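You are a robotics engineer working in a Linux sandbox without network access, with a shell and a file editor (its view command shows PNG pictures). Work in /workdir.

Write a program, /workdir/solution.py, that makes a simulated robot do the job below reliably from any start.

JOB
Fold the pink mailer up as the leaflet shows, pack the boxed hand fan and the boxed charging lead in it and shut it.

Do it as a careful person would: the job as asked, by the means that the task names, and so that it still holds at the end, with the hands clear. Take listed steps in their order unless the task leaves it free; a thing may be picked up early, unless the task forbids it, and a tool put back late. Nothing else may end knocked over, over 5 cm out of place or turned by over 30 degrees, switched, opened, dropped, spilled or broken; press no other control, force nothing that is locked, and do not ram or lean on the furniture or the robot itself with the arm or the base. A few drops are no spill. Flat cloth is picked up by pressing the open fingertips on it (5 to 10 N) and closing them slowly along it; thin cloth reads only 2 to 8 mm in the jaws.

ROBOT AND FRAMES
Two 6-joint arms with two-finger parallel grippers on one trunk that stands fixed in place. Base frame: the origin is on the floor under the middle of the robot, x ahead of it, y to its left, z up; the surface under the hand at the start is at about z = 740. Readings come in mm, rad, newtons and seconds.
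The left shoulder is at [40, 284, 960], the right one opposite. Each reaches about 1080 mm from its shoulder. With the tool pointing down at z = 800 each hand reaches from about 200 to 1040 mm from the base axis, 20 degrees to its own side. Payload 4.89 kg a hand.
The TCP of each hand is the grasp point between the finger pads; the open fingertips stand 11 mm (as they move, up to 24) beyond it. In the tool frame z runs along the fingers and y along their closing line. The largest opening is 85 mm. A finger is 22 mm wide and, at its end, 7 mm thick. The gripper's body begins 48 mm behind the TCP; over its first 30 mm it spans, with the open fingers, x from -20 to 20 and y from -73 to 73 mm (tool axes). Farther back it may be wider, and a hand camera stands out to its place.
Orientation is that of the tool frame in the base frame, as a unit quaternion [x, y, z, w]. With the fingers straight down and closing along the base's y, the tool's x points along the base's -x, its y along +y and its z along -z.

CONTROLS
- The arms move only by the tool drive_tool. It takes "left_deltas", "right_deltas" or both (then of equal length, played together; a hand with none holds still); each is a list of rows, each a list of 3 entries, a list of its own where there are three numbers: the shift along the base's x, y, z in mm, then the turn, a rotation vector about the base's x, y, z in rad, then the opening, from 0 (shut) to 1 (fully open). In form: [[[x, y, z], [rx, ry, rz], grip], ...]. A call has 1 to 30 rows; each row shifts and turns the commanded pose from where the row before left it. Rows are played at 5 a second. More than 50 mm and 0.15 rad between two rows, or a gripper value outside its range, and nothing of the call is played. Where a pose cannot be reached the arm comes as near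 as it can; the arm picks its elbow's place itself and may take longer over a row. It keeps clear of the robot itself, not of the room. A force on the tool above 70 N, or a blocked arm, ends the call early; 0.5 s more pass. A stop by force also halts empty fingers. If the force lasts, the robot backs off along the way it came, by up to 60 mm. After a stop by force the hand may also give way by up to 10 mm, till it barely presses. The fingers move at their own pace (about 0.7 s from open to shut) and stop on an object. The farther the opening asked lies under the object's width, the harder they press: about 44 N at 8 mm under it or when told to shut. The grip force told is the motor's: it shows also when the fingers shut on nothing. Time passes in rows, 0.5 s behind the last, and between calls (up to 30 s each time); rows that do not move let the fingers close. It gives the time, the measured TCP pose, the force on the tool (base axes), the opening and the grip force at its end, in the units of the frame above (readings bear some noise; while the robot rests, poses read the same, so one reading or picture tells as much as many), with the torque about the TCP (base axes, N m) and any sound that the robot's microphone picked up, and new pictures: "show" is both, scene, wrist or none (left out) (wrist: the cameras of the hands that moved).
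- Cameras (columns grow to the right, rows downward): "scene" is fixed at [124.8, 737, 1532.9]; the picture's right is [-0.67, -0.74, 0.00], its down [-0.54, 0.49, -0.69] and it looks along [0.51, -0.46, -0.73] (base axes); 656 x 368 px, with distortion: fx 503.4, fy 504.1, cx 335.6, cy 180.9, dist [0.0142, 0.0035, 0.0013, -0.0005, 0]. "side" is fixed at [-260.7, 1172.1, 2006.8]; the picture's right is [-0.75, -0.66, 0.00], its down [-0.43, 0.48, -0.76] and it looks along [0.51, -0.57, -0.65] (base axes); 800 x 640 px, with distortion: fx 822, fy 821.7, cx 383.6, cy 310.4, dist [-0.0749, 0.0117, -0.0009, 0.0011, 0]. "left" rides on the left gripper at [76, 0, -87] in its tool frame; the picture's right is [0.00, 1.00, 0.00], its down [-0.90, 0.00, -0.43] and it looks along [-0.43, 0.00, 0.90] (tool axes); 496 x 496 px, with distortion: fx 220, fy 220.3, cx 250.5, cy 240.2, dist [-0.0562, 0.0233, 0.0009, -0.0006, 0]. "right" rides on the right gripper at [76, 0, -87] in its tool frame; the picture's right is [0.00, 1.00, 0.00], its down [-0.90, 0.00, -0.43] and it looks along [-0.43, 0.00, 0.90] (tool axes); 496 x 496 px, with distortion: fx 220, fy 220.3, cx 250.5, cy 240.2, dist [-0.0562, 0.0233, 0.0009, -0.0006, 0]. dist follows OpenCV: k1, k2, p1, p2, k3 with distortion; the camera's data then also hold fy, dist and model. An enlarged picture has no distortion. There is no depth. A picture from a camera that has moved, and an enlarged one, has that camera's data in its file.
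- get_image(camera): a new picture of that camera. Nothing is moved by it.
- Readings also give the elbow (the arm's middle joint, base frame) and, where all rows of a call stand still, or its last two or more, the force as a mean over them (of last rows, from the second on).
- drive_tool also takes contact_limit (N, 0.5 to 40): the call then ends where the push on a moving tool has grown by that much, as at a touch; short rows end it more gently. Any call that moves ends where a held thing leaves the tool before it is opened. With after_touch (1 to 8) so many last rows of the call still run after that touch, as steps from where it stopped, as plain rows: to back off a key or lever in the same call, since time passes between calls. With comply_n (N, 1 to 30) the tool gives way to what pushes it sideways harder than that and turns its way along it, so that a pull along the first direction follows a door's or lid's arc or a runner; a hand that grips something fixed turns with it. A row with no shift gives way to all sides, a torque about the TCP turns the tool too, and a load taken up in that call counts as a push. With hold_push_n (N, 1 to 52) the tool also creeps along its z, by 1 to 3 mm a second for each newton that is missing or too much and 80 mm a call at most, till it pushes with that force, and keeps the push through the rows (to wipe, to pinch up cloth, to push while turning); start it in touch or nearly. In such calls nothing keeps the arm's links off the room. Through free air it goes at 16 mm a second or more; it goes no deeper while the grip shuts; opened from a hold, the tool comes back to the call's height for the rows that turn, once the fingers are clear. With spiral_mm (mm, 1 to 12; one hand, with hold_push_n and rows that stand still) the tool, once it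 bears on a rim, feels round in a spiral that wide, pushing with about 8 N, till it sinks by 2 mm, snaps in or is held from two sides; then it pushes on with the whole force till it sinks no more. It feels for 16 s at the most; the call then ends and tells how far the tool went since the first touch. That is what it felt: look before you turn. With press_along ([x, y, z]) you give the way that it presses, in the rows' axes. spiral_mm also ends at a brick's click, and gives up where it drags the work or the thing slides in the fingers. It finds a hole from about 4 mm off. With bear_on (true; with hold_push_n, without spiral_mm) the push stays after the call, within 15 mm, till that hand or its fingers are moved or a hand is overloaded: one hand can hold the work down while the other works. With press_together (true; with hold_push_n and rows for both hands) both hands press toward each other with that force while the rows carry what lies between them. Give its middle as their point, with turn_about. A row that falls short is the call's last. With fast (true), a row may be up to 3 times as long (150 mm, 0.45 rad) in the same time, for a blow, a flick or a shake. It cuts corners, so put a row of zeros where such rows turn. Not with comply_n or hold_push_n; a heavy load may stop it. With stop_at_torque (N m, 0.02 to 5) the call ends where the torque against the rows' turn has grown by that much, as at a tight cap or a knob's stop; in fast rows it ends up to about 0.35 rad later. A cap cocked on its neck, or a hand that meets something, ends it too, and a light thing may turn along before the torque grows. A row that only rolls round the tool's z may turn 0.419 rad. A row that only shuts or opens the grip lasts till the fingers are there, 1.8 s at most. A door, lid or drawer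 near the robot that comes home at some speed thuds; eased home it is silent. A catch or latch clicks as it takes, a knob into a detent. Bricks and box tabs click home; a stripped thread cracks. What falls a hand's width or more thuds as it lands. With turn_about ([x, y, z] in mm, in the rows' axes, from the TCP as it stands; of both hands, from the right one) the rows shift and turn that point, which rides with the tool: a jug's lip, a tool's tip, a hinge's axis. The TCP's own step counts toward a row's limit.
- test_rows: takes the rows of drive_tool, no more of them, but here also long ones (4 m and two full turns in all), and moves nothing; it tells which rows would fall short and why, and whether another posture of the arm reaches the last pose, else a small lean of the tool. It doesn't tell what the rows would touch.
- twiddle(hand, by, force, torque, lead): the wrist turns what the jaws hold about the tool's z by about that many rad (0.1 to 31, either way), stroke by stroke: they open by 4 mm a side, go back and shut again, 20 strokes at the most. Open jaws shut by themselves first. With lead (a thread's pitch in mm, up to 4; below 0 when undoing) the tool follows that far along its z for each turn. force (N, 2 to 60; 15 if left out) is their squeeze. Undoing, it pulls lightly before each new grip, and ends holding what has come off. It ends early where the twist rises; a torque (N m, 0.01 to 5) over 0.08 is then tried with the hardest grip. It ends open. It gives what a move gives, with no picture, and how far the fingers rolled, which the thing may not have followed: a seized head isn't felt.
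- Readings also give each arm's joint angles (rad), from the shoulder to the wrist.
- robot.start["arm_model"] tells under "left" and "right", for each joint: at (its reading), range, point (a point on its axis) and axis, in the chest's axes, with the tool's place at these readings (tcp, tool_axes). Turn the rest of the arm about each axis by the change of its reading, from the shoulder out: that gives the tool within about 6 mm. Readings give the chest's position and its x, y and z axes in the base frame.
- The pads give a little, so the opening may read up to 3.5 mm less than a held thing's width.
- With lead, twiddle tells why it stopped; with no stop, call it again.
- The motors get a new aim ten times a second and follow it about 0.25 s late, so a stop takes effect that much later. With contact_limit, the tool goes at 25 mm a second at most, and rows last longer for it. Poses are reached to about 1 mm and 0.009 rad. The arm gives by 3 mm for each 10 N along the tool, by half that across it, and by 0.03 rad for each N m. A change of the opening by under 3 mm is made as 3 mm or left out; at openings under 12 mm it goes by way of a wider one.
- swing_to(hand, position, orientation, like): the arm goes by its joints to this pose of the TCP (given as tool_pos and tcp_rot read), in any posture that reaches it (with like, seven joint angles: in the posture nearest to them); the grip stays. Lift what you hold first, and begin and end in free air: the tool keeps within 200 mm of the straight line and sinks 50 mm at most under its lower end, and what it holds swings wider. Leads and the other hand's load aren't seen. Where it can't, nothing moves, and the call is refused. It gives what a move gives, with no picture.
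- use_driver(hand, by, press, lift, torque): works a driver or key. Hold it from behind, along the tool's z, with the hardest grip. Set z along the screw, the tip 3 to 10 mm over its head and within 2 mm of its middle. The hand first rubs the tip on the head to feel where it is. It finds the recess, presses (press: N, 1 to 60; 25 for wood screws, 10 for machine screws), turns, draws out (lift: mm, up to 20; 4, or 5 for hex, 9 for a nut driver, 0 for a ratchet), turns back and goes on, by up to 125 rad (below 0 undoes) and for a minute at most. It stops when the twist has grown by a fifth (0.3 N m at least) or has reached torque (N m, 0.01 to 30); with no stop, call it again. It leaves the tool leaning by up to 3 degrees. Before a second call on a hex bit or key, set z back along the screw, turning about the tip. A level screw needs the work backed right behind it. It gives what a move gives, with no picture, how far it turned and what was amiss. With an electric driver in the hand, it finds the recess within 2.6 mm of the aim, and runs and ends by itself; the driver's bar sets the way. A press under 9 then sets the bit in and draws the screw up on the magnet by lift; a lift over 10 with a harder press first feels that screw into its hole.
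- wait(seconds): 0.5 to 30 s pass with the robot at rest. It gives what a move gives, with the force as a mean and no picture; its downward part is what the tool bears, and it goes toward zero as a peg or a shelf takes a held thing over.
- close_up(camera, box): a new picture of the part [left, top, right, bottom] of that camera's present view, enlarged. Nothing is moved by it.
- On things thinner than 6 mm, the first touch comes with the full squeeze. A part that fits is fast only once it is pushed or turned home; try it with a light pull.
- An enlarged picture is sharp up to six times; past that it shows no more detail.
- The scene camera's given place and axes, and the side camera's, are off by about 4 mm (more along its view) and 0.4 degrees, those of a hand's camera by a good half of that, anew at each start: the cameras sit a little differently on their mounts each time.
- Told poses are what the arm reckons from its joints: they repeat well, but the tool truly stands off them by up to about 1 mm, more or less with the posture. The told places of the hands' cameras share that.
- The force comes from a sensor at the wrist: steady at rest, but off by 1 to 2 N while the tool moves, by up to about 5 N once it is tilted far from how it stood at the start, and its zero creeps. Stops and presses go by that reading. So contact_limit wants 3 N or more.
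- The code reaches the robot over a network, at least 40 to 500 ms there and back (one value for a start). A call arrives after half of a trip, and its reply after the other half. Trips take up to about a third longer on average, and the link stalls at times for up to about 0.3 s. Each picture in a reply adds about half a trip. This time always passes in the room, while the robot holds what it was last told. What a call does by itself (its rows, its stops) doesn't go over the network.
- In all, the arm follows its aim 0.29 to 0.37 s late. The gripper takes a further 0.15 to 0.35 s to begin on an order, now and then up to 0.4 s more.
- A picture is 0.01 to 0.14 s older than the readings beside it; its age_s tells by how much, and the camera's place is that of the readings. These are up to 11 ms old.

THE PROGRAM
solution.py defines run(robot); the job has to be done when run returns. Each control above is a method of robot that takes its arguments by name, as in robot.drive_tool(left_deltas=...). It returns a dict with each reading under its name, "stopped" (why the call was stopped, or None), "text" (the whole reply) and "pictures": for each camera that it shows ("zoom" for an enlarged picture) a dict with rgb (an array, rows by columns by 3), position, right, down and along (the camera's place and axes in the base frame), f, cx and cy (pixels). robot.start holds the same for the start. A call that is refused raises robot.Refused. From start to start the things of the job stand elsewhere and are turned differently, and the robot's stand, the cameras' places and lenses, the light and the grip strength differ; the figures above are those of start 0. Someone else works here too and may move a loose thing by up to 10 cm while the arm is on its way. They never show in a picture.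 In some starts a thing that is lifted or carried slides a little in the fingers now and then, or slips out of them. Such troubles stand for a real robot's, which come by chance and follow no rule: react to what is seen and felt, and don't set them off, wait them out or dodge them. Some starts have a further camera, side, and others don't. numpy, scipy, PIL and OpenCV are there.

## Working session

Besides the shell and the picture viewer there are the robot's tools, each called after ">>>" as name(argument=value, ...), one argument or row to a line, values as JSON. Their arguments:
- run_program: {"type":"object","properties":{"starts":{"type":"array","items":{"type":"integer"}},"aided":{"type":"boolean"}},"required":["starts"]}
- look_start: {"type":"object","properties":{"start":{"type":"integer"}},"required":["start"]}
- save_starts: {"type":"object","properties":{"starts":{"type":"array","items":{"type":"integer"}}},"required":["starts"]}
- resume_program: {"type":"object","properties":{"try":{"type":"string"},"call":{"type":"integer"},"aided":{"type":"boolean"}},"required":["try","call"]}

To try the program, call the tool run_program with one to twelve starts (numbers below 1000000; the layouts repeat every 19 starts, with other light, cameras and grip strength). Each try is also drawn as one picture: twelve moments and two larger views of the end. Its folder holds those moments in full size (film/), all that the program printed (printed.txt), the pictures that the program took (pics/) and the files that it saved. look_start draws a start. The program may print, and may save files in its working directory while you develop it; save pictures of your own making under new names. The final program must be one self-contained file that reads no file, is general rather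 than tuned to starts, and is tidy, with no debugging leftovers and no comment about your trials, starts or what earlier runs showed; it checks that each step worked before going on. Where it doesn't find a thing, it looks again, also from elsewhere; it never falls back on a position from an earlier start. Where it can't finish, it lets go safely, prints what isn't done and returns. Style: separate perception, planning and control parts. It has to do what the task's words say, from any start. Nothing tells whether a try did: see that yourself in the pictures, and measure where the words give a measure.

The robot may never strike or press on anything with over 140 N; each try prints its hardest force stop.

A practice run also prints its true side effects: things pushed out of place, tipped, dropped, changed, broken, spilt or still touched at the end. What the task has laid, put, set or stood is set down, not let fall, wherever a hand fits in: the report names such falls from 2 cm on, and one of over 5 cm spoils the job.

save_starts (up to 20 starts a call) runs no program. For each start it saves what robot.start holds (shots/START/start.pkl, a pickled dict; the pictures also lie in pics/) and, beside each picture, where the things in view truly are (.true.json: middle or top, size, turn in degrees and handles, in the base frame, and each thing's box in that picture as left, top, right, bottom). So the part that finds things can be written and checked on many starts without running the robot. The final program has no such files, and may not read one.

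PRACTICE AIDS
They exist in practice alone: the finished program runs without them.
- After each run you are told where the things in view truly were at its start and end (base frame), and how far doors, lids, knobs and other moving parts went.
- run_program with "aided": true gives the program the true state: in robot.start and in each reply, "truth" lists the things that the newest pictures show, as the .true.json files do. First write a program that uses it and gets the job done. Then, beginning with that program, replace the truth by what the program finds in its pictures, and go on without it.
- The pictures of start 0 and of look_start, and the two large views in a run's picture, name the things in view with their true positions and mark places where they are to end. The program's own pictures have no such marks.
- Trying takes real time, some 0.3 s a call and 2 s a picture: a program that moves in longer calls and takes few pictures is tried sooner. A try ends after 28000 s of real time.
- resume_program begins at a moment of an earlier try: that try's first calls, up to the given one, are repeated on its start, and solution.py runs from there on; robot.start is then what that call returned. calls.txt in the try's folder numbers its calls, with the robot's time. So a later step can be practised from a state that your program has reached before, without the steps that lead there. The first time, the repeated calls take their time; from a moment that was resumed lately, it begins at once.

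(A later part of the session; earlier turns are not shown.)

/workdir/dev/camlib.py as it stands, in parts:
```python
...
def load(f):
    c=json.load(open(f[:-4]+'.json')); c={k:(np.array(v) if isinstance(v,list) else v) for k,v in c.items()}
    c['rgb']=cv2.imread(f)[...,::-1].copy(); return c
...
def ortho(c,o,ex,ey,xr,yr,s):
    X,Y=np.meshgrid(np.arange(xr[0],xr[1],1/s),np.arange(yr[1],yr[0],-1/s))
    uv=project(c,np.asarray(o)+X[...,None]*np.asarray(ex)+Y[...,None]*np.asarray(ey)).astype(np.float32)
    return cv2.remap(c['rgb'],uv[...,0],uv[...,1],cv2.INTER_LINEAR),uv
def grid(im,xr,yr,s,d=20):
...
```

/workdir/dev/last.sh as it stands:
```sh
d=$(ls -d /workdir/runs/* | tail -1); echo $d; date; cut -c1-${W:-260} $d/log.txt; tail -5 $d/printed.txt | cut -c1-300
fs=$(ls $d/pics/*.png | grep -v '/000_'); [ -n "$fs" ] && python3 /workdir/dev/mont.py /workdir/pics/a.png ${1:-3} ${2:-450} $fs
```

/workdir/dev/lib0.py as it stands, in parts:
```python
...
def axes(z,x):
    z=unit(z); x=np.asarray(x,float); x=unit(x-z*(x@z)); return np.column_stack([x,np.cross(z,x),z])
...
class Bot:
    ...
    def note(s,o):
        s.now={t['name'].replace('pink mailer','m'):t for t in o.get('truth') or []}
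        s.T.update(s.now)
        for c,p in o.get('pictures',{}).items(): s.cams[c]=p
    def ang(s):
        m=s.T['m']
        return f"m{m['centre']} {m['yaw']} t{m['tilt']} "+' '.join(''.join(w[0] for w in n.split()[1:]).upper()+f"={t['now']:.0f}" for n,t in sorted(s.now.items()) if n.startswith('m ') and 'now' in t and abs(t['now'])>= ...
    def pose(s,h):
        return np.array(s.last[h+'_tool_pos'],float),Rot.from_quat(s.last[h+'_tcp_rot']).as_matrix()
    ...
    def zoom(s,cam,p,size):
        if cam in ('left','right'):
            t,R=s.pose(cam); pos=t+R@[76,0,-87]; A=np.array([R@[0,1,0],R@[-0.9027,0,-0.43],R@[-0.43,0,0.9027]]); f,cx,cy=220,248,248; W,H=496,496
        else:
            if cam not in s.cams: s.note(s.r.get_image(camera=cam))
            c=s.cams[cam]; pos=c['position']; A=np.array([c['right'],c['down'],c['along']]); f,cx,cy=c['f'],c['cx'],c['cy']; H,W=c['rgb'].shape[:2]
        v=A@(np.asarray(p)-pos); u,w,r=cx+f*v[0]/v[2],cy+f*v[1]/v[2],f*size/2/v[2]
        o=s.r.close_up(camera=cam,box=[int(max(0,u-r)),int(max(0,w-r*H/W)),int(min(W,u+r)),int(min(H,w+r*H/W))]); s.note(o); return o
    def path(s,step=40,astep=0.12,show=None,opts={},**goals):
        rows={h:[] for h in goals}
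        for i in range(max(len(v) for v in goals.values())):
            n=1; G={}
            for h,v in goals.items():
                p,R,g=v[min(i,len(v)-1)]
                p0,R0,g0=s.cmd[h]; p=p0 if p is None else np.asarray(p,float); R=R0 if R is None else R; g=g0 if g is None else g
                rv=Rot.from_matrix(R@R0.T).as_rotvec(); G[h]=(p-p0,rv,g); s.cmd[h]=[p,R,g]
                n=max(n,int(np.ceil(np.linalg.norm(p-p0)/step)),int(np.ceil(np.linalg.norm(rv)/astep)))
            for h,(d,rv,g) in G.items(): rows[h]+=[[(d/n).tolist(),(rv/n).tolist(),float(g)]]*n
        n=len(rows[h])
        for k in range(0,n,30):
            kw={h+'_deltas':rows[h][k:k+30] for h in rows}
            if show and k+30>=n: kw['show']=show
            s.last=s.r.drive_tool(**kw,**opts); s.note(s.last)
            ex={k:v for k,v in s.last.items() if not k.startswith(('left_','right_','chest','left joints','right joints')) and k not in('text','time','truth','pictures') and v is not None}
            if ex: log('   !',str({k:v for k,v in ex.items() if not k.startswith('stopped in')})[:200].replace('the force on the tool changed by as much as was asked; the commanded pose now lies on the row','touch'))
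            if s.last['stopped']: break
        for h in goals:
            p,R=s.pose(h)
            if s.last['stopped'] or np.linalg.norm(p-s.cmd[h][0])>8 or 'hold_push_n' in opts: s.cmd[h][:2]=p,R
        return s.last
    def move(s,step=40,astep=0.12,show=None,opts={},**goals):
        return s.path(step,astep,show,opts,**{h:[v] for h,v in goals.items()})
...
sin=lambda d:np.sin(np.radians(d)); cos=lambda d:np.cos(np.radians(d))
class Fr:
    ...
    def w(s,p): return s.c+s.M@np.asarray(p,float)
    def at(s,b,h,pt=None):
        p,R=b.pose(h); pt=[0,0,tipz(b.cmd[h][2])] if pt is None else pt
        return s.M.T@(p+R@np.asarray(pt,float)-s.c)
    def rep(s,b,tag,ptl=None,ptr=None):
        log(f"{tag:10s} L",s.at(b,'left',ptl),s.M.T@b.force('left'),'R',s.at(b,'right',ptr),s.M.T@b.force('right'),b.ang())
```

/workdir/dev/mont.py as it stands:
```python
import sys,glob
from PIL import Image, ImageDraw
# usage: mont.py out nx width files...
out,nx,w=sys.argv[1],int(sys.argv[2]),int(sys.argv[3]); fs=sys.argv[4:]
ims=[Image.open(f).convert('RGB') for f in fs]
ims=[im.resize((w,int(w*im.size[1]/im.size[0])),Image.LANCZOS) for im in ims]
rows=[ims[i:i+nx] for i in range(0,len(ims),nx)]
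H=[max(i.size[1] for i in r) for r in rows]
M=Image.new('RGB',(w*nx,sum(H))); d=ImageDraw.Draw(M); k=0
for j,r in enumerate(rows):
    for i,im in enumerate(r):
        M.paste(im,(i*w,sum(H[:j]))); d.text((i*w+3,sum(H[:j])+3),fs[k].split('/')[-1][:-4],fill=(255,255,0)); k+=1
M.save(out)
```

>>> run_program(
  starts=[5],
  aided=true,
)

```text
start 5: the program ran to its end; ended at 101 s after 30 calls; force stops 0; side effects: mailer is still touched; mailer front is still touched; picture: runs/010_start5/film.png
truly, at the start (base frame, mm): pink mailer middle [672.0, 166.0, 741.0], turned -92.0 degrees; boxed hand fan middle [630.0, -183.0, 758.0], turned 29.0 degrees; pink mailer inside top [676.0, 166.0, 743.0], turned -92.0 degrees; boxed charging lead middle [839.0, -143.0, 749.0], turned -35.0 degrees; pink mailer left front ear middle [574.0, 305.0, 741.0], turned to -0.0 degrees (shut 90.0, open 0.0); pink mailer left outer wall middle [677.0, 312.0, 741.0], turned to -0.0 degrees (shut 90.0, open 0.0); pink mailer left wall top middle [678.0, 353.0, 741.0], turned to 0.0 degrees (shut 90.0, open 0.0); pink mailer left inner wall middle [680.0, 393.0, 741.0], turned to 0.0 degrees (shut 90.0, open 0.0); electric cross screwdriver middle [663.0, -521.0, 899.0], turned 0.0 degrees; pink mailer right inner wall middle [664.0, -61.0, 741.0], turned to 0.0 degrees (shut 90.0, open 0.0); cross screwdriver middle [748.0, -521.0, 841.0], turned 0.0 degrees; pink mailer right wall top middle [665.0, -21.0, 741.0], turned to 0.0 degrees (shut 90.0, open 0.0); pink mailer front wall middle [568.0, 170.0, 741.0], turned to 0.0 degrees (shut 90.0, open 0.0); way bar (green end pushed in: it drives in; red: o middle [663.0, -526.0, 848.0], slid to 5.0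 (shut -5.0, open 5.0); pink mailer left back ear middle [779.0, 298.0, 741.0], turned to 0.0 degrees (shut 90.0, open 0.0); pink mailer right outer wall middle [667.0, 20.0, 741.0], turned to -0.0 degrees (shut 90.0, open 0.0)
truly, at the end (base frame, mm): pink mailer middle [674.0, 167.0, 741.0], turned -92.0 degrees; boxed hand fan middle [630.0, -183.0, 758.0], turned 29.0 degrees; pink mailer inside top [678.0, 167.0, 743.0], turned -92.0 degrees; boxed charging lead middle [839.0, -143.0, 749.0], turned -35.0 degrees; pink mailer front wall middle [605.0, 169.0, 779.0], turned to 87.1 degrees (shut 90.0, open 0.0); pink mailer back wall middle [778.0, 163.0, 741.0], turned to 0.0 degrees (shut 90.0, open 0.0); pink mailer right outer wall middle [668.0, 21.0, 742.0], turned to 0.0 degrees (shut 90.0, open 0.0); pink mailer right back ear middle [771.0, 28.0, 742.0], turned to 0.1 degrees (shut 90.0, open 0.0); pink mailer left front ear middle [596.0, 301.0, 777.0], turned to -28.8 degrees (shut 90.0, open 0.0); pink mailer right wall top middle [666.0, -20.0, 742.0], turned to -0.0 degrees (shut 90.0, open 0.0); pink mailer right front ear middle [586.0, 39.0, 777.0], turned to -28.8 degrees (shut 90.0, open 0.0); pink mailer left outer wall middle [679.0, 313.0, 742.0], turned to 0.0 degrees (shut 90.0, open 0.0); pink mailer lid middle [880.0, 159.0, 742.0], turned to -0.0 degrees (shut 90.0, open 0.0); pink mailer right inner wall middle [665.0, -60.0, 742.0], turned to -0.0 degrees (shut 90.0, open 0.0); pink mailer right lid wing middle [876.0, 33.0, 741.0], turned to 0.0 degrees (shut 90.0, open 0.0); pink mailer left wall top middle [681.0, 353.0, 742.0], turned to -0.0 degrees (shut 90.0, open 0.0)
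truly, parts that move: pink mailer left front ear turns from 90 (shut) to 0 (open) degrees: -0 at the start, -52.1 to -0 on the way, -28.8 at the end; pink mailer left outer wall turns from 90 (shut) to 0 (open) degrees: -0 at the start, -0 to -0 on the way, 0 at the end; pink mailer left wall top turns from 90 (shut) to 0 (open) degrees: 0 at the start, 0 to 0 on the way, -0 at the end; pink mailer left inner wall turns from 90 (shut) to 0 (open) degrees: 0 at the start, 0 to 0 on the way, 0 at the end; pink mailer right inner wall turns from 90 (shut) to 0 (open) degrees: 0 at the start, 0 to 0 on the way, -0 at the end; pink mailer right wall top turns from 90 (shut) to 0 (open) degrees: 0 at the start, 0 to 0 on the way, -0 at the end; pink mailer front wall turns from 90 (shut) to 0 (open) degrees: 0 at the start, 0 to 154.1 on the way, 87.1 at the end; way bar (green end pushed in: it drives in; red: o slides from -5 (shut) to 5 (open) mm: 5 at the start, 5 to 5 on the way, 5 at the end
```

```bash
bash /workdir/dev/last.sh | sed 's/R \[.*\] m\[/m[/' | grep -v "touch's"
```

```text
/workdir/runs/010_start5
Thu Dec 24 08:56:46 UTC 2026
in         L [ -34.7 -138.4    2.8] [ 0.4 -3.4  3.8] m[672.0, 166.0, 741.0] -92.0 t0 
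lifted15   L [ -35.4 -135.6   19.6] [-0.5 -0.6 -0.3] m[672.0, 166.0, 741.0] -92.0 t0 
free       L [ -34.6 -150.3   50.5] [-0.2 -0.1 -0.2] m[672.0, 166.0, 741.0] -92.0 t0 
in         L [ -34.9 -140.5    0.4] [ 0.8 -9.9  1.8] m[672.0, 166.0, 741.0] -92.0 t0 
lifted25   L [ -35.  -134.    29.5] [-0.8 -7.  -1.7] m[672.0, 166.0, 741.0] -92.0 t0 FW=22
free       L [ -35.2 -150.1   50.6] [-0.1 -0.2 -0.4] m[672.0, 166.0, 741.0] -92.0 t0 FW=4
in         L [ -35.1 -139.8    0.5] [-1.9 -7.   1. ] m[672.0, 166.0, 741.0] -92.0 t0 FW=4
lifted35   L [ -35.1 -127.    40.4] [ 0.2 -3.9 -3.1] m[673.0, 166.0, 741.0] -92.0 t0 FW=35
free       L [ -34.6 -150.    50.5] [ 0.1 -0.2 -0.5] m[673.0, 166.0, 741.0] -92.0 t0 FW=12
under      L [ -34.6 -120.4   30.9] [-1.9 -7.3 -6.7] m[673.0, 166.0, 741.0] -92.0 t0 FW=32
push45     L [ -34.8 -110.3   43.8] [-1.9 -7.3 -6.9] m[673.0, 166.0, 741.0] -92.0 t0 FW=44
back8      L [ -34.5 -125.8    9.5] [-3.3 -3.5 -4.3] m[673.0, 166.0, 741.0] -92.0 t0 FW=20
push70     L [-34.6 -89.   57.7] [-2.4 -6.5 -7.5] m[673.0, 167.0, 741.0] -92.0 t0 FW=67
back8      L [ -34.8 -126.     9.3] [-3.5 -3.5 -4.4] m[673.0, 167.0, 741.0] -92.0 t0 FW=33
push90     L [-34.5 -68.3  62.7] [-2.3 -6.6 -5.8] m[673.0, 167.0, 741.0] -92.0 t0 FW=87
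back15     L [ -34.6 -125.1   16.1] [-3.  -3.3 -4.5] m[673.0, 167.0, 741.0] -92.0 t0 FW=44
push90     L [-34.7 -68.6  62.8] [-2.7 -6.2 -4.4] m[673.0, 167.0, 741.0] -92.0 t0 FW=87
back15     L [ -35.1 -124.6   16. ] [-2.8 -3.3 -4.6] m[673.0, 167.0, 741.0] -92.0 t0 FW=46
push110    L [-35.2 -48.4  60.5] [-3.6 -6.5 -1.8] m[673.0, 167.0, 741.0] -92.0 t0 FW=106
back35     L [ -34.8 -116.7   35.8] [-3.4 -3.2 -4.7] m[673.0, 167.0, 741.0] -92.0 t0 FW=55
push130    L [-34.9 -29.3  50.3] [-2.7 -5.9 -2.1] m[673.0, 167.0, 741.0] -92.0 t0 FW=127
back55     L [ -35.1 -102.2   51. ] [-3.5 -2.7 -5. ] m[673.0, 167.0, 741.0] -92.0 t0 FW=66
push150    L [-34.8 -19.3  35.1] [ -3.8 -13.7   0.8] m[673.0, 167.0, 741.0] -92.0 t0 FW=143 LFE=-16 RFE=-16
back75     L [-34.9 -83.4  59.8] [-3.3 -2.9 -4.5] m[673.0, 167.0, 741.0] -92.0 t0 FW=76 LFE=-3 RFE=-3
push165    L [-34.9 -14.6  23.1] [ -4.6 -16.2   5.2] m[674.0, 167.0, 741.0] -92.0 t0 FW=154 LFE=-52 RFE=-52
back90     L [-34.9 -67.8  62.4] [-3.  -3.7 -4.8] m[674.0, 167.0, 741.0] -92.0 t0 FW=87 LFE=-29 RFE=-29
wait       L [-34.9 -67.7  62.3] [-2.9 -3.6 -4.8] m[674.0, 167.0, 741.0] -92.0 t0 FW=87 LFE=-29 RFE=-29
```

```bash
cd /workdir/dev; python3 -c "
from camlib import *
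import glob
L=[]
for s in range(19):
    T={}
    for f in glob.glob(f'../shots/{s}/pics/*.true.json'):
        for t in json.load(open(f))['things']: T[t['name']]=t
    c=load(f'../shots/{s}/pics/000_side.png')
    print(s,T.get('electric cross screwdriver',{}).get('centre'),c['position'],c['f'],load(f'../shots/{s}/pics/000_scene.png')['f'],load(f'../shots/{s}/pics/000_left.png')['f'])
    xr,yr=(-800,500),(300,1200)
    im,_=ortho(c,[0,0,742],[0,-1,0],[1,0,0],xr,yr,0.3); im=grid(im,xr,yr,0.3,100); cv2.putText(im,str(s),(30,260),0,0.7,(255,0,0),2); L.append(im)
L.append(L[0]*0)
cv2.imwrite('../pics/a.png',np.vstack([np.hstack(L[i:i+5]) for i in range(0,20,5)])[...,::-1])
"
```

```text
0 [563.0, -521.0, 899.0] [-260.7 1172.1 2006.8] 822.0 503.4 220.0
1 [663.0, -521.0, 899.0] [-124.7 1582.8 1833.3] 822.0 489.8 220.0
2 [613.0, -571.0, 899.0] [  94.4 -839.9 2223.7] 822.0 331.8 220.0
3 [613.0, -471.0, 899.0] [  21.6 -221.6 1558.4] 742.3 351.6 220.0
4 None [ 359.9  751.5 1683.6] 649.7 356.0 220.0
5 [663.0, -521.0, 899.0] [ 216.9  969.1 1950.5] 822.0 400.6 220.0
6 [613.0, -571.0, 899.0] [ -80.6  957.7 2323.7] 822.0 430.4 220.0
7 [613.0, -521.0, 899.0] [-623.8 1600.4 2125.5] 822.0 503.4 220.0
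8 [663.0, -521.0, 899.0] [  58.9 1968.2 2285.9] 822.0 499.5 220.0
9 [663.0, -571.0, 899.0] [-369.7 1326.5 1737. ] 822.0 503.4 220.0
10 None [ -35.1 1368.1 1957. ] 822.0 488.5 220.0
11 [663.0, -421.0, 899.0] [-410.4 1840.9 2173.4] 822.0 503.4 220.0
12 [563.0, -421.0, 899.0] [  67.4  915.5 2042. ] 822.0 341.7 220.0
13 None [-651.7  999.3 1900.4] 822.0 503.4 220.0
14 [563.0, -471.0, 899.0] [-305.7 1060.3 2195.6] 822.0 441.7 220.0
15 [613.0, -521.0, 899.0] [ 109.   959.9 1945.9] 822.0 453.9 220.0
16 [663.0, -521.0, 899.0] [ 913.2  841.2 1735.3] 485.1 503.4 220.0
17 [663.0, -471.0, 899.0] [ 388.2  885.8 1669.4] 622.7 503.4 220.0
18 [613.0, -621.0, 899.0] [ 317.7  916.4 1464. ] 646.0 503.4 220.0
```

View /workdir/pics/a.png

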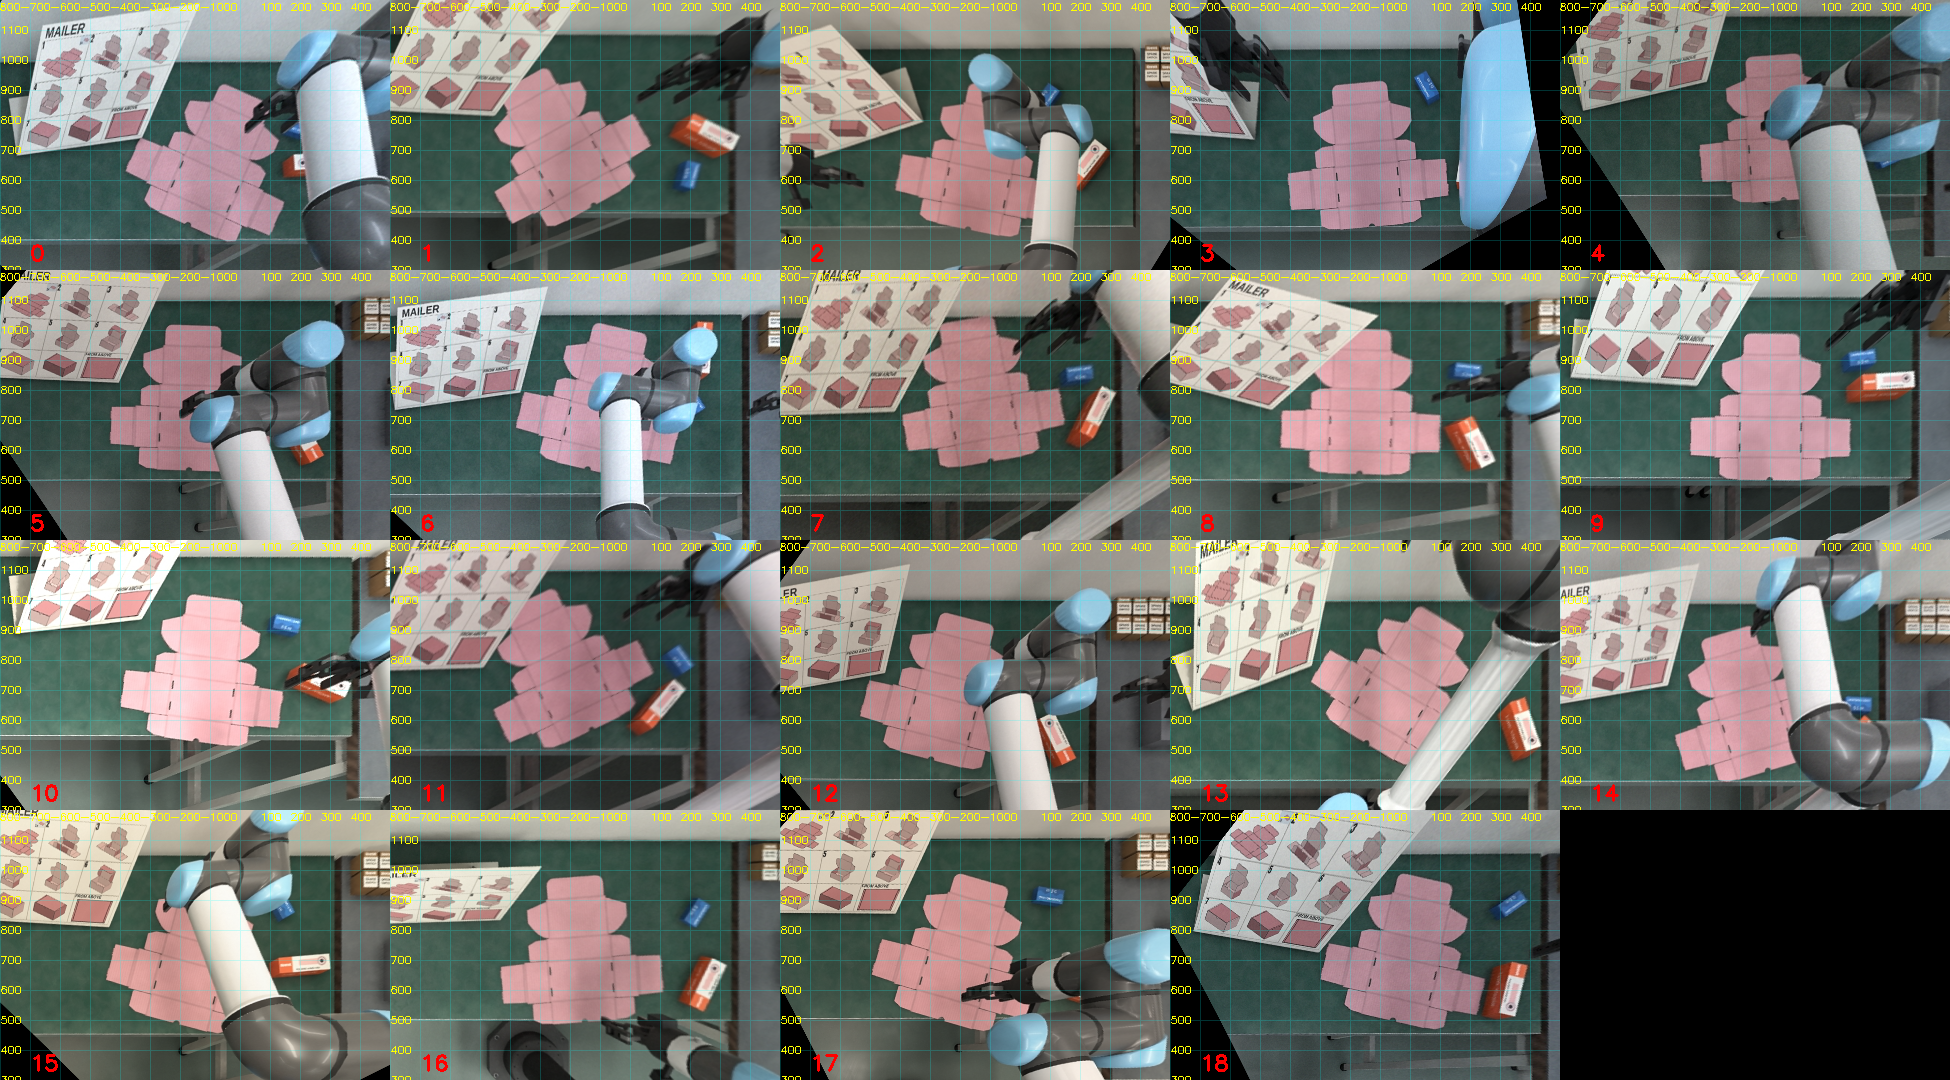

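```bash
cd /workdir/dev; sed -n 11,15p ../runs/010_start5/calls.txt; cat > e3.py <<'EOF'
def run(robot):
    b=Bot(robot); F=Fr(b)
    RL=lambda t:axes([0,sin(t),-cos(t)],[-1,0,0]); g=1; A=[0,-42.5,11]; X=-35
    P=lambda a,r=60,t=45:F([X,-66.5-r*cos(a)-1.5*sin(a),1.5+r*sin(a)-1.5*cos(a)],RL(t),1,A)
    def go(a0,a1,tag=''):
        b.path(left=[P(q) for q in np.linspace(a0,a1,8)]); F.rep(b,f'{a1}{tag}',A)
    def wait(t): b.last=robot.wait(seconds=t); b.note(b.last); F.rep(b,f'wait{t}',A)
    go(30,135); go(135,50); wait(10)
    go(50,135); wait(20); go(135,50)
    for i in range(3): b.path(left=[P(q) for q in [70,95,115,135,135,135,115,95,70,50]*3]); F.rep(b,'cyc',A)
    go(50,175); go(175,50)
    go(50,195); b.zoom('side',F.w([0,-30,0]),450); go(195,50); wait(5)
    # side flap
    RS=lambda t:axes([sin(t),0,-cos(t)],[0,-1,0]); A=[0,42.5,11]; Rl=RS(3)
    b.path(left=[F([X,-150,150],RL(20),1),F([-268,0,150],Rl,1,A),F([-268,0,5],Rl,1,A)])
    b.move(left=F([-268,0,-4],Rl,g,A),step=0.5,opts=dict(contact_limit=3)); z=F.at(b,'left',A)[2]-0.7
    for top in (36,48,60):
        F=Fr(b)
        b.move(left=F([-268,0,z],Rl,g,A),step=8)
        b.move(left=F([-257.5,0,z],Rl,g,A),step=2); F.rep(b,'in',A)
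        r=70.5
        b.path(left=[F([-186.7-r*cos(a)-1.5*sin(a),0,1.5+r*sin(a)-1.5*cos(a)],Rl,g,A) for a in range(12,top+1,12)]); F.rep(b,f'lifted{top}',A)
        b.move(left=F([-275,0,60],Rl,g,A)); F.rep(b,'free',A)
    b.zoom('side',F.w([-100,-30,0]),450)
EOF
cat lib0.py e3.py > ../solution.py
```

```text
11 24.9 s drive_tool
12 26.1 s drive_tool
13 29.6 s drive_tool
14 33.0 s drive_tool
15 36.5 s drive_tool
```

>>> resume_program(
  try="010_start5",
  call=13,
  aided=true,
)

```text
start 5: the program ran to its end; ended at 139 s after 31 calls; force stops 1, the hardest at 70 N; side effects: mailer is still touched; picture: runs/011_start5/film.png
truly, at the start (base frame, mm): pink mailer middle [672.0, 166.0, 741.0], turned -92.0 degrees; boxed hand fan middle [630.0, -183.0, 758.0], turned 29.0 degrees; pink mailer inside top [676.0, 166.0, 743.0], turned -92.0 degrees; boxed charging lead middle [839.0, -143.0, 749.0], turned -35.0 degrees; pink mailer left front ear middle [574.0, 305.0, 741.0], turned to -0.0 degrees (shut 90.0, open 0.0); pink mailer left outer wall middle [677.0, 312.0, 741.0], turned to -0.0 degrees (shut 90.0, open 0.0); pink mailer left wall top middle [678.0, 353.0, 741.0], turned to 0.0 degrees (shut 90.0, open 0.0); pink mailer left inner wall middle [680.0, 393.0, 741.0], turned to 0.0 degrees (shut 90.0, open 0.0); electric cross screwdriver middle [663.0, -521.0, 899.0], turned 0.0 degrees; pink mailer right inner wall middle [664.0, -61.0, 741.0], turned to 0.0 degrees (shut 90.0, open 0.0); cross screwdriver middle [748.0, -521.0, 841.0], turned 0.0 degrees; pink mailer right wall top middle [665.0, -21.0, 741.0], turned to 0.0 degrees (shut 90.0, open 0.0); pink mailer front wall middle [568.0, 170.0, 741.0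], turned to 0.0 degrees (shut 90.0, open 0.0); way bar (green end pushed in: it drives in; red: o middle [663.0, -526.0, 848.0], slid to 5.0 (shut -5.0, open 5.0); pink mailer left back ear middle [779.0, 298.0, 741.0], turned to 0.0 degrees (shut 90.0, open 0.0); pink mailer right outer wall middle [667.0, 20.0, 741.0], turned to -0.0 degrees (shut 90.0, open 0.0)
truly, at the end (base frame, mm): pink mailer middle [692.0, 156.0, 741.0], turned -95.0 degrees; boxed hand fan middle [630.0, -183.0, 758.0], turned 29.0 degrees; pink mailer inside top [696.0, 156.0, 743.0], turned -95.0 degrees; boxed charging lead middle [839.0, -143.0, 749.0], turned -35.0 degrees; pink mailer left inner wall middle [710.0, 382.0, 743.0], turned to 0.5 degrees (shut 90.0, open 0.0); pink mailer left wall top middle [707.0, 342.0, 742.0], turned to 0.7 degrees (shut 90.0, open 0.0); pink mailer back wall middle [795.0, 148.0, 742.0], turned to 0.0 degrees (shut 90.0, open 0.0); pink mailer front wall middle [624.0, 162.0, 779.0], turned to 88.5 degrees (shut 90.0, open 0.0); pink mailer right outer wall middle [680.0, 11.0, 742.0], turned to 0.0 degrees (shut 90.0, open 0.0); pink mailer left outer wall middle [704.0, 302.0, 742.0], turned to 0.2 degrees (shut 90.0, open 0.0); pink mailer right back ear middle [783.0, 13.0, 742.0], turned to 0.6 degrees (shut 90.0, open 0.0); pink mailer right front ear middle [597.0, 34.0, 777.0], turned to -34.5 degrees (shut 90.0, open 0.0); pink mailer left front ear middle [618.0, 292.0, 777.0], turned to -34.5 degrees (shut 90.0, open 0.0); pink mailer right wall top middle [676.0, -30.0, 742.0], turned to 0.2 degrees (shut 90.0, open 0.0); pink mailer left back ear middle [805.0, 282.0, 742.0], turned to 0.1 degrees (shut 90.0, open 0.0); pink mailer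 lid middle [897.0, 139.0, 742.0], turned to -0.0 degrees (shut 90.0, open 0.0)
truly, parts that move: pink mailer left front ear turns from 90 (shut) to 0 (open) degrees: -0 at the start, -54.7 to -0 on the way, -34.5 at the end; pink mailer left outer wall turns from 90 (shut) to 0 (open) degrees: -0 at the start, -0 to 0.5 on the way, 0.2 at the end; pink mailer left wall top turns from 90 (shut) to 0 (open) degrees: 0 at the start, -0.3 to 0.7 on the way, 0.7 at the end; pink mailer left inner wall turns from 90 (shut) to 0 (open) degrees: 0 at the start, -0.3 to 0.5 on the way, 0.5 at the end; pink mailer right inner wall turns from 90 (shut) to 0 (open) degrees: 0 at the start, -0.1 to 0.2 on the way, 0.2 at the end; pink mailer right wall top turns from 90 (shut) to 0 (open) degrees: 0 at the start, -0.2 to 0.2 on the way, 0.2 at the end; pink mailer front wall turns from 90 (shut) to 0 (open) degrees: 0 at the start, 0 to 155 on the way, 88.5 at the end; way bar (green end pushed in: it drives in; red: o slides from -5 (shut) to 5 (open) mm: 5 at the start, 5 to 5 on the way, 5 at the end
```

```bash
bash /workdir/dev/last.sh 2 600 | sed 's/R \[.*\] m\[/m[/' | grep -v "touch's"
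```

```text
/workdir/runs/011_start5
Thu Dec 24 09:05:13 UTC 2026
135        L [-34.8 -24.6  45.9] [-3.4 -7.7 -2.9] m[673.0, 166.0, 741.0] -92.0 t0 FW=135
50         L [ -34.7 -104.4   46.5] [-3.1 -3.5 -5.1] m[673.0, 166.0, 741.0] -92.0 t0 FW=69 LFE=-1 RFE=-1
wait10     L [ -34.7 -104.4   46.4] [-3.2 -3.3 -4.9] m[673.0, 166.0, 741.0] -92.0 t0 FW=68 LFE=-1 RFE=-1
135        L [-34.9 -24.4  45.4] [-3.2 -7.8 -2.5] m[673.0, 167.0, 741.0] -92.0 t0 FW=135 LFE=-1 RFE=-1
wait20     L [-35.2 -24.1  45.5] [-3.5 -7.  -2.9] m[673.0, 167.0, 741.0] -92.0 t0 FW=135 LFE=-1 RFE=-1
50         L [ -35.  -104.5   46.3] [-3.8 -2.8 -4.7] m[673.0, 167.0, 741.0] -92.0 t0 FW=80 LFE=-1 RFE=-1
cyc        L [ -35.1 -104.7   46.6] [-3.2 -3.3 -4.8] m[673.0, 167.0, 741.0] -92.0 t0 FW=80 LFE=-1 RFE=-1
cyc        L [ -34.7 -104.7   46.7] [-3.  -3.5 -4.7] m[673.0, 167.0, 741.0] -92.0 t0 FW=80 LFE=-1 RFE=-1
cyc        L [ -35.  -105.    46.4] [-2.9 -3.1 -4.6] m[673.0, 167.0, 741.0] -92.0 t0 FW=80 LFE=-1 RFE=-1
   ! {'stopped': 'stopped in row 8 (right hand): the force on the tool passed its limit at 70 N (the readings are from after the stop); the commanded pose is now the measured one', 'stops so far': '1, the 
175        L [-34.8 -17.8  28. ] [-2.2 -5.   1.3] m[679.0, 167.0, 741.0] -93.0 t0 FW=143 LFE=-20 RBE=1 RFE=-20 ROW=1
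   ! {'stops so far': '1, the hardest at 70 N'}
50         L [ -35.3 -106.    44.4] [-2.8 -3.4 -4.4] m[682.0, 167.0, 741.0] -94.0 t0 FW=82 LFE=-10 RBE=1 RFE=-10
   ! {'stops so far': '1, the hardest at 70 N'}
195        L [-34.8 -12.7  -1.2] [ -3.5 -14.9  26.6] m[690.0, 166.0, 741.0] -95.0 t0 FW=149 LFE=-34 RBE=1 RFE=-34
   ! {'stops so far': '1, the hardest at 70 N'}
50         L [ -35.7 -102.8   33. ] [-2.9 -4.1 -4.7] m[690.0, 166.0, 741.0] -95.0 t0 FW=89 LFE=-35 RBE=1 RFE=-35 RLW=1
wait5      L [ -36.  -102.3   33.4] [-3.2 -3.9 -4.7] m[690.0, 167.0, 741.0] -95.0 t0 FW=89 LFE=-35 RBE=1 RFE=-35 RLW=1
   ! {'stops so far': '1, the hardest at 70 N'}
   ! {'stops so far': '1, the hardest at 70 N'}
   ! {'stops so far': '1, the hardest at 70 N'}
in         L [-259.     0.2    2.9] [-1.9 -1.1  2.6] m[691.0, 165.0, 741.0] -95.0 t0 FW=89 LFE=-35 RBE=1 RFE=-35
   ! {'stops so far': '1, the hardest at 70 N'}
lifted36   L [-245.    -0.1   41.6] [-0.1 -0.4 -0.7] m[691.0, 165.0, 741.0] -95.0 t0 FW=89 LFE=-34 RBE=1 RFE=-34
   ! {'stops so far': '1, the hardest at 70 N'}
free       L [-275.7    0.1   59.6] [-0.  -0.7 -0.1] m[691.0, 165.0, 741.0] -95.0 t0 FW=89 LFE=-34 RBE=1 RFE=-34
   ! {'stops so far': '1, the hardest at 70 N'}
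   ! {'stops so far': '1, the hardest at 70 N'}
in         L [-258.    -0.3    1.8] [-1.6 -0.5  1.3] m[691.0, 161.0, 741.0] -95.0 t0 FW=89 LFE=-34 RBE=1 RFE=-34
   ! {'stops so far': '1, the hardest at 70 N'}
lifted48   L [-235.6   -0.8   52.3] [ 0.3 -0.3 -0.1] m[691.0, 161.0, 741.0] -95.0 t0 FW=89 LFE=-34 RBE=1 RFE=-34
   ! {'stops so far': '1, the hardest at 70 N'}
free       L [-275.6   -0.9   59.1] [0.2 0.1 0. ] m[691.0, 161.0, 741.0] -95.0 t0 FW=89 LFE=-34 RBE=1 RFE=-34
   ! {'stops so far': '1, the hardest at 70 N'}
   ! {'stops so far': '1, the hardest at 70 N'}
in         L [-258.4   -1.5    1. ] [-1.1 -0.7 -0.1] m[692.0, 157.0, 741.0] -95.0 t0 FW=88 LFE=-34 RBE=1 RFE=-34
   ! {'stops so far': '1, the hardest at 70 N'}
lifted60   L [-223.9   -1.4   61. ] [ 0.1 -0.3 -0.1] m[692.0, 156.0, 741.0] -95.0 t0 FW=88 LFE=-34 LWT=1 RBE=1 RFE=-34
   ! {'stops so far': '1, the hardest at 70 N'}
free       L [-276.    -1.    58.9] [-0.2 -0.1  0. ] m[692.0, 156.0, 741.0] -95.0 t0 FW=88 LFE=-34 LWT=1 RBE=1 RFE=-34
```

View /workdir/pics/a.png

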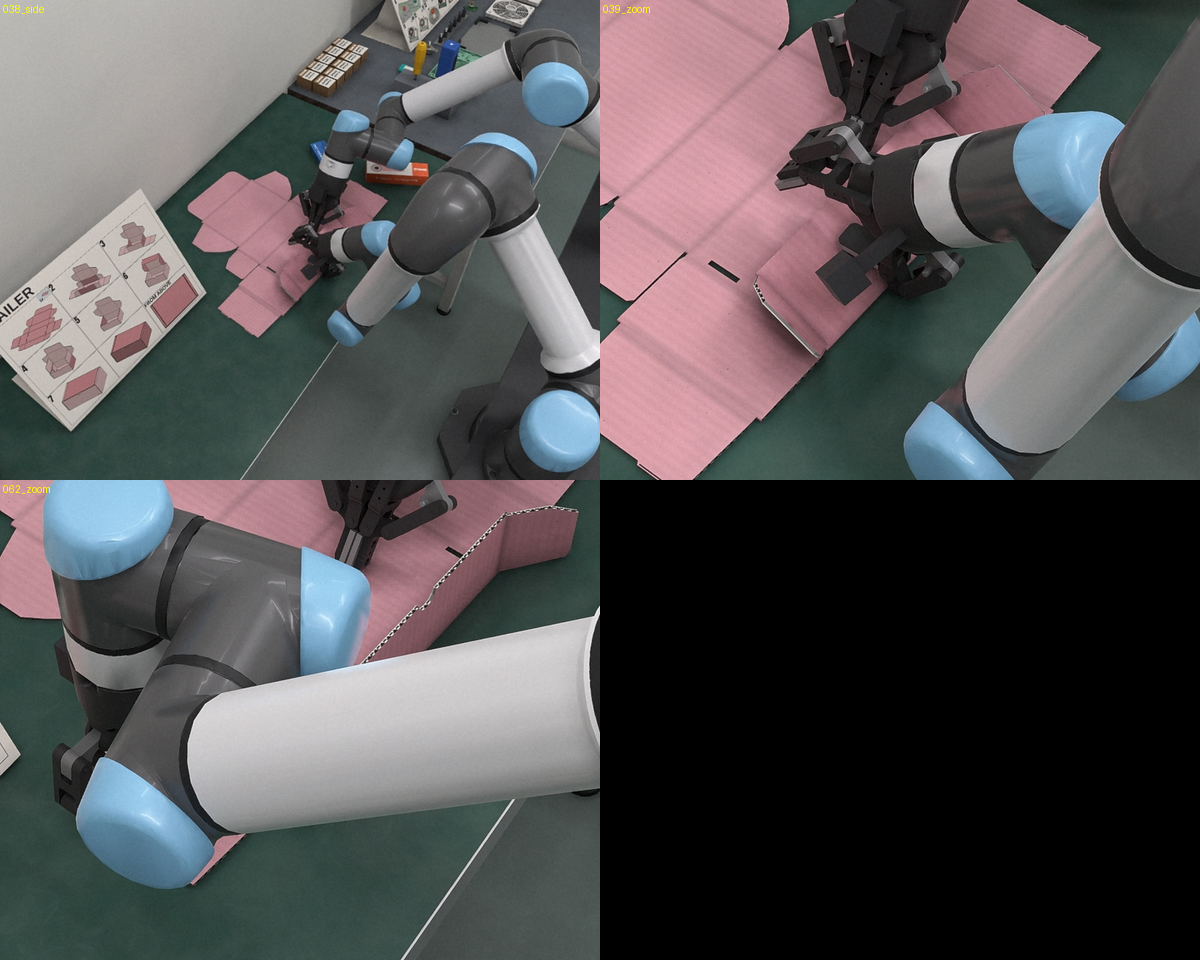

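```bash
cd /workdir/dev
python3 - <<'EOF'
s=open('lib0.py').read()
s=s.replace("k not in('text',","k not in('stops so far','text',")
s=s.replace("""''.join(w[0] for w in n.split()[1:]).upper()""","""''.join(w[0] for w in n.split()[1:]).upper()""")
s+='''
HAND={-1:'left',1:'right'}
def tool(d,cam): return axes(-np.asarray(d,float),cam)
def go(b,h,wps,**k): return b.path(**{h:list(wps)},**k)
def sync(b,h):
    p,R=b.pose(h)
    if np.linalg.norm(p-b.cmd[h][0])>1.0: b.cmd[h][:2]=p,R
def rise(b,h,dz,v=(0,0,1)):
    sync(b,h); go(b,h,[(b.cmd[h][0]+np.array(v)*dz,None,None)]); sync(b,h)
def wait(b,t): b.last=b.r.wait(seconds=t); b.note(b.last)
def bear(b,h,n): go(b,h,[(None,None,None)]*5,opts=dict(hold_push_n=n,bear_on=True,press_along=[0,0,-1]))
def snap(b,F,p=(0,30,60),size=600,cam='side'): b.zoom(cam,F.w(p),size)
def pry(b,F,h,edge,out,cam,r,tops):
    """edge: point on the flap's free edge, out: unit vector from hinge to edge"""
    out=np.array(out,float); up=np.array([0,0,1.]); edge=np.array(edge,float)
    R=tool(out*sin(3)+up*cos(3),cam); A=[0,42.5*np.sign(R[:,1]@out),11]
    P=lambda o,z:F(edge+out*o+up*z,R,1,A)
    go(b,h,[P(7,40),P(7,10),P(7,4)])
    go(b,h,[P(7,-4)],step=0.5,opts=dict(contact_limit=3)); z=F.at(b,h,A)[2]-0.7
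    for i,top in enumerate(tops):
        if i: go(b,h,[P(8,r*sin(tops[i-1])),P(8,10),P(7,3),P(7,z)])
        go(b,h,[P(-3,z)],step=2); F.rep(b,'in',A,A)
        go(b,h,[P((r-3)*cos(a)-r+1.5*sin(a),z+0.4+1.5+(r-3)*sin(a)-1.5*cos(a)-(2*a/top if i else 0)) for a in np.linspace(0,top,4)[1:]]); F.rep(b,f'pry{top}',A,A)
    return R,A
'''
open('lib0.py','w').write(s)
EOF
cat > e4.py <<'EOF'
def drag(b,h,goal,yaw):
    F=Fr(b); R=tool([0,0,1],[0,-1,0])
    go(b,h,[F([0,50,100],R,1),F([0,50,8],R,1)])
    bear(b,h,10); F.rep(b,'bear')
    p=F.at(b,h); G=Fr(b); G.c[:2]=goal; G.M=Rot.from_euler('z',yaw,degrees=True).as_matrix()
    go(b,h,[G(p,R,1)],step=8,astep=0.04,opts=dict(hold_push_n=10)); G.rep(b,'dragged')
    rise(b,h,60)
def run(robot):
    b=Bot(robot)
    drag(b,'left',[580,150],-90)
    F=Fr(b); Rh=tool([sin(30),0,cos(30)],[1,0,0])
    b.move(left=F([50,300,80],tool([0,0,1],[-1,0,0]),1),right=F([195,0,100],Rh,1))
    go(b,'right',[F([195,0,12],Rh,1)]); bear(b,'right',40); F.rep(b,'hold')
    R,A=pry(b,F,'left',[50,340,0],[0,1,0],[-1,0,0],70,(28,32))
    P=lambda e,r=268,dz=0:F([50,66.5+r*cos(e)+1,1.5+r*sin(e)-dz],R,1,A)
    for es in (((10,4),(15,5),(20,5)),((27,5),(35,5),(45,7)),((55,10),(65,13),(75,15)),((85,15),(95,15),(105,15),(115,15))):
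        go(b,'left',[P(e,dz=dz) for e,dz in es]); F.rep(b,f'el{es[-1][0]}',A)
    snap(b,F); wait(b,5)
    go(b,'left',[P(e,dz=15) for e in (105,95,85,75,65,58)]); rise(b,'left',50); F.rep(b,'free',A)
    snap(b,F)
EOF
cat lib0.py e4.py > ../solution.py; sed -i "s#grep -v '/000_'#grep zoom#" last.sh
```

```text
(no output)
```

>>> run_program(
  starts=[5],
  aided=true,
)

```text
start 5: the program ran to its end; ended at 85 s after 29 calls; force stops 0; side effects: mailer right inner is still touched; picture: runs/012_start5/film.png
truly, at the start (base frame, mm): pink mailer middle [672.0, 166.0, 741.0], turned -92.0 degrees; boxed hand fan middle [630.0, -183.0, 758.0], turned 29.0 degrees; pink mailer inside top [676.0, 166.0, 743.0], turned -92.0 degrees; boxed charging lead middle [839.0, -143.0, 749.0], turned -35.0 degrees; pink mailer left front ear middle [574.0, 305.0, 741.0], turned to -0.0 degrees (shut 90.0, open 0.0); pink mailer left outer wall middle [677.0, 312.0, 741.0], turned to -0.0 degrees (shut 90.0, open 0.0); pink mailer left wall top middle [678.0, 353.0, 741.0], turned to 0.0 degrees (shut 90.0, open 0.0); pink mailer left inner wall middle [680.0, 393.0, 741.0], turned to 0.0 degrees (shut 90.0, open 0.0); electric cross screwdriver middle [663.0, -521.0, 899.0], turned 0.0 degrees; pink mailer right inner wall middle [664.0, -61.0, 741.0], turned to 0.0 degrees (shut 90.0, open 0.0); cross screwdriver middle [748.0, -521.0, 841.0], turned 0.0 degrees; pink mailer right wall top middle [665.0, -21.0, 741.0], turned to 0.0 degrees (shut 90.0, open 0.0); pink mailer front wall middle [568.0, 170.0, 741.0], turned to 0.0 degrees (shut 90.0, open 0.0); way bar (green end pushed in: it drives in; red: o middle [663.0, -526.0, 848.0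], slid to 5.0 (shut -5.0, open 5.0); pink mailer left back ear middle [779.0, 298.0, 741.0], turned to 0.0 degrees (shut 90.0, open 0.0); pink mailer right outer wall middle [667.0, 20.0, 741.0], turned to -0.0 degrees (shut 90.0, open 0.0)
truly, at the end (base frame, mm): pink mailer middle [673.0, 166.0, 742.0], turned -92.0 degrees; boxed hand fan middle [630.0, -183.0, 758.0], turned 29.0 degrees; pink mailer inside top [677.0, 166.0, 743.0], turned -92.0 degrees; boxed charging lead middle [839.0, -143.0, 749.0], turned -35.0 degrees; pink mailer right wall top middle [666.0, -21.0, 741.0], turned to -1.2 degrees (shut 90.0, open 0.0); pink mailer right inner wall middle [664.0, -61.0, 741.0], turned to 1.3 degrees (shut 90.0, open 0.0); pink mailer right outer wall middle [667.0, 20.0, 742.0], turned to -0.0 degrees (shut 90.0, open 0.0); pink mailer right back ear middle [770.0, 27.0, 742.0], turned to -0.0 degrees (shut 90.0, open 0.0); pink mailer right front ear middle [565.0, 35.0, 742.0], turned to -0.0 degrees (shut 90.0, open 0.0); pink mailer right lid wing middle [875.0, 33.0, 742.0], turned to -0.0 degrees (shut 90.0, open 0.0); pink mailer back wall middle [777.0, 162.0, 742.0], turned to -0.0 degrees (shut 90.0, open 0.0); pink mailer front wall middle [569.0, 170.0, 742.0], turned to 0.0 degrees (shut 90.0, open 0.0); pink mailer lid middle [879.0, 159.0, 741.0], turned to 0.0 degrees (shut 90.0, open 0.0); pink mailer tuck flap middle [978.0, 155.0, 741.0], turned to 0.0 degrees (shut 90.0, open 0.0); pink mailer left lid wing middle [884.0, 284.0, 741.0], turned to 0.0 degrees (shut 90.0, open 0.0); pink mailer left back ear middle [780.0, 297.0, 742.0], turned to -0.0 degrees (shut 90.0, open 0.0)
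truly, parts that move: pink mailer left front ear turns from 90 (shut) to 0 (open) degrees: -0 at the start, -0 to -0 on the way, -0 at the end; pink mailer left outer wall turns from 90 (shut) to 0 (open) degrees: -0 at the start, -0 to -0 on the way, 0 at the end; pink mailer left wall top turns from 90 (shut) to 0 (open) degrees: 0 at the start, 0 to 0 on the way, -0 at the end; pink mailer left inner wall turns from 90 (shut) to 0 (open) degrees: 0 at the start, 0 to 0 on the way, -0 at the end; pink mailer right inner wall turns from 90 (shut) to 0 (open) degrees: 0 at the start, 0 to 1.3 on the way, 1.3 at the end; pink mailer right wall top turns from 90 (shut) to 0 (open) degrees: 0 at the start, -1.2 to 0 on the way, -1.2 at the end; pink mailer front wall turns from 90 (shut) to 0 (open) degrees: 0 at the start, 0 to 0.1 on the way, 0 at the end; way bar (green end pushed in: it drives in; red: o slides from -5 (shut) to 5 (open) mm: 5 at the start, 5 to 5 on the way, 5 at the end
```

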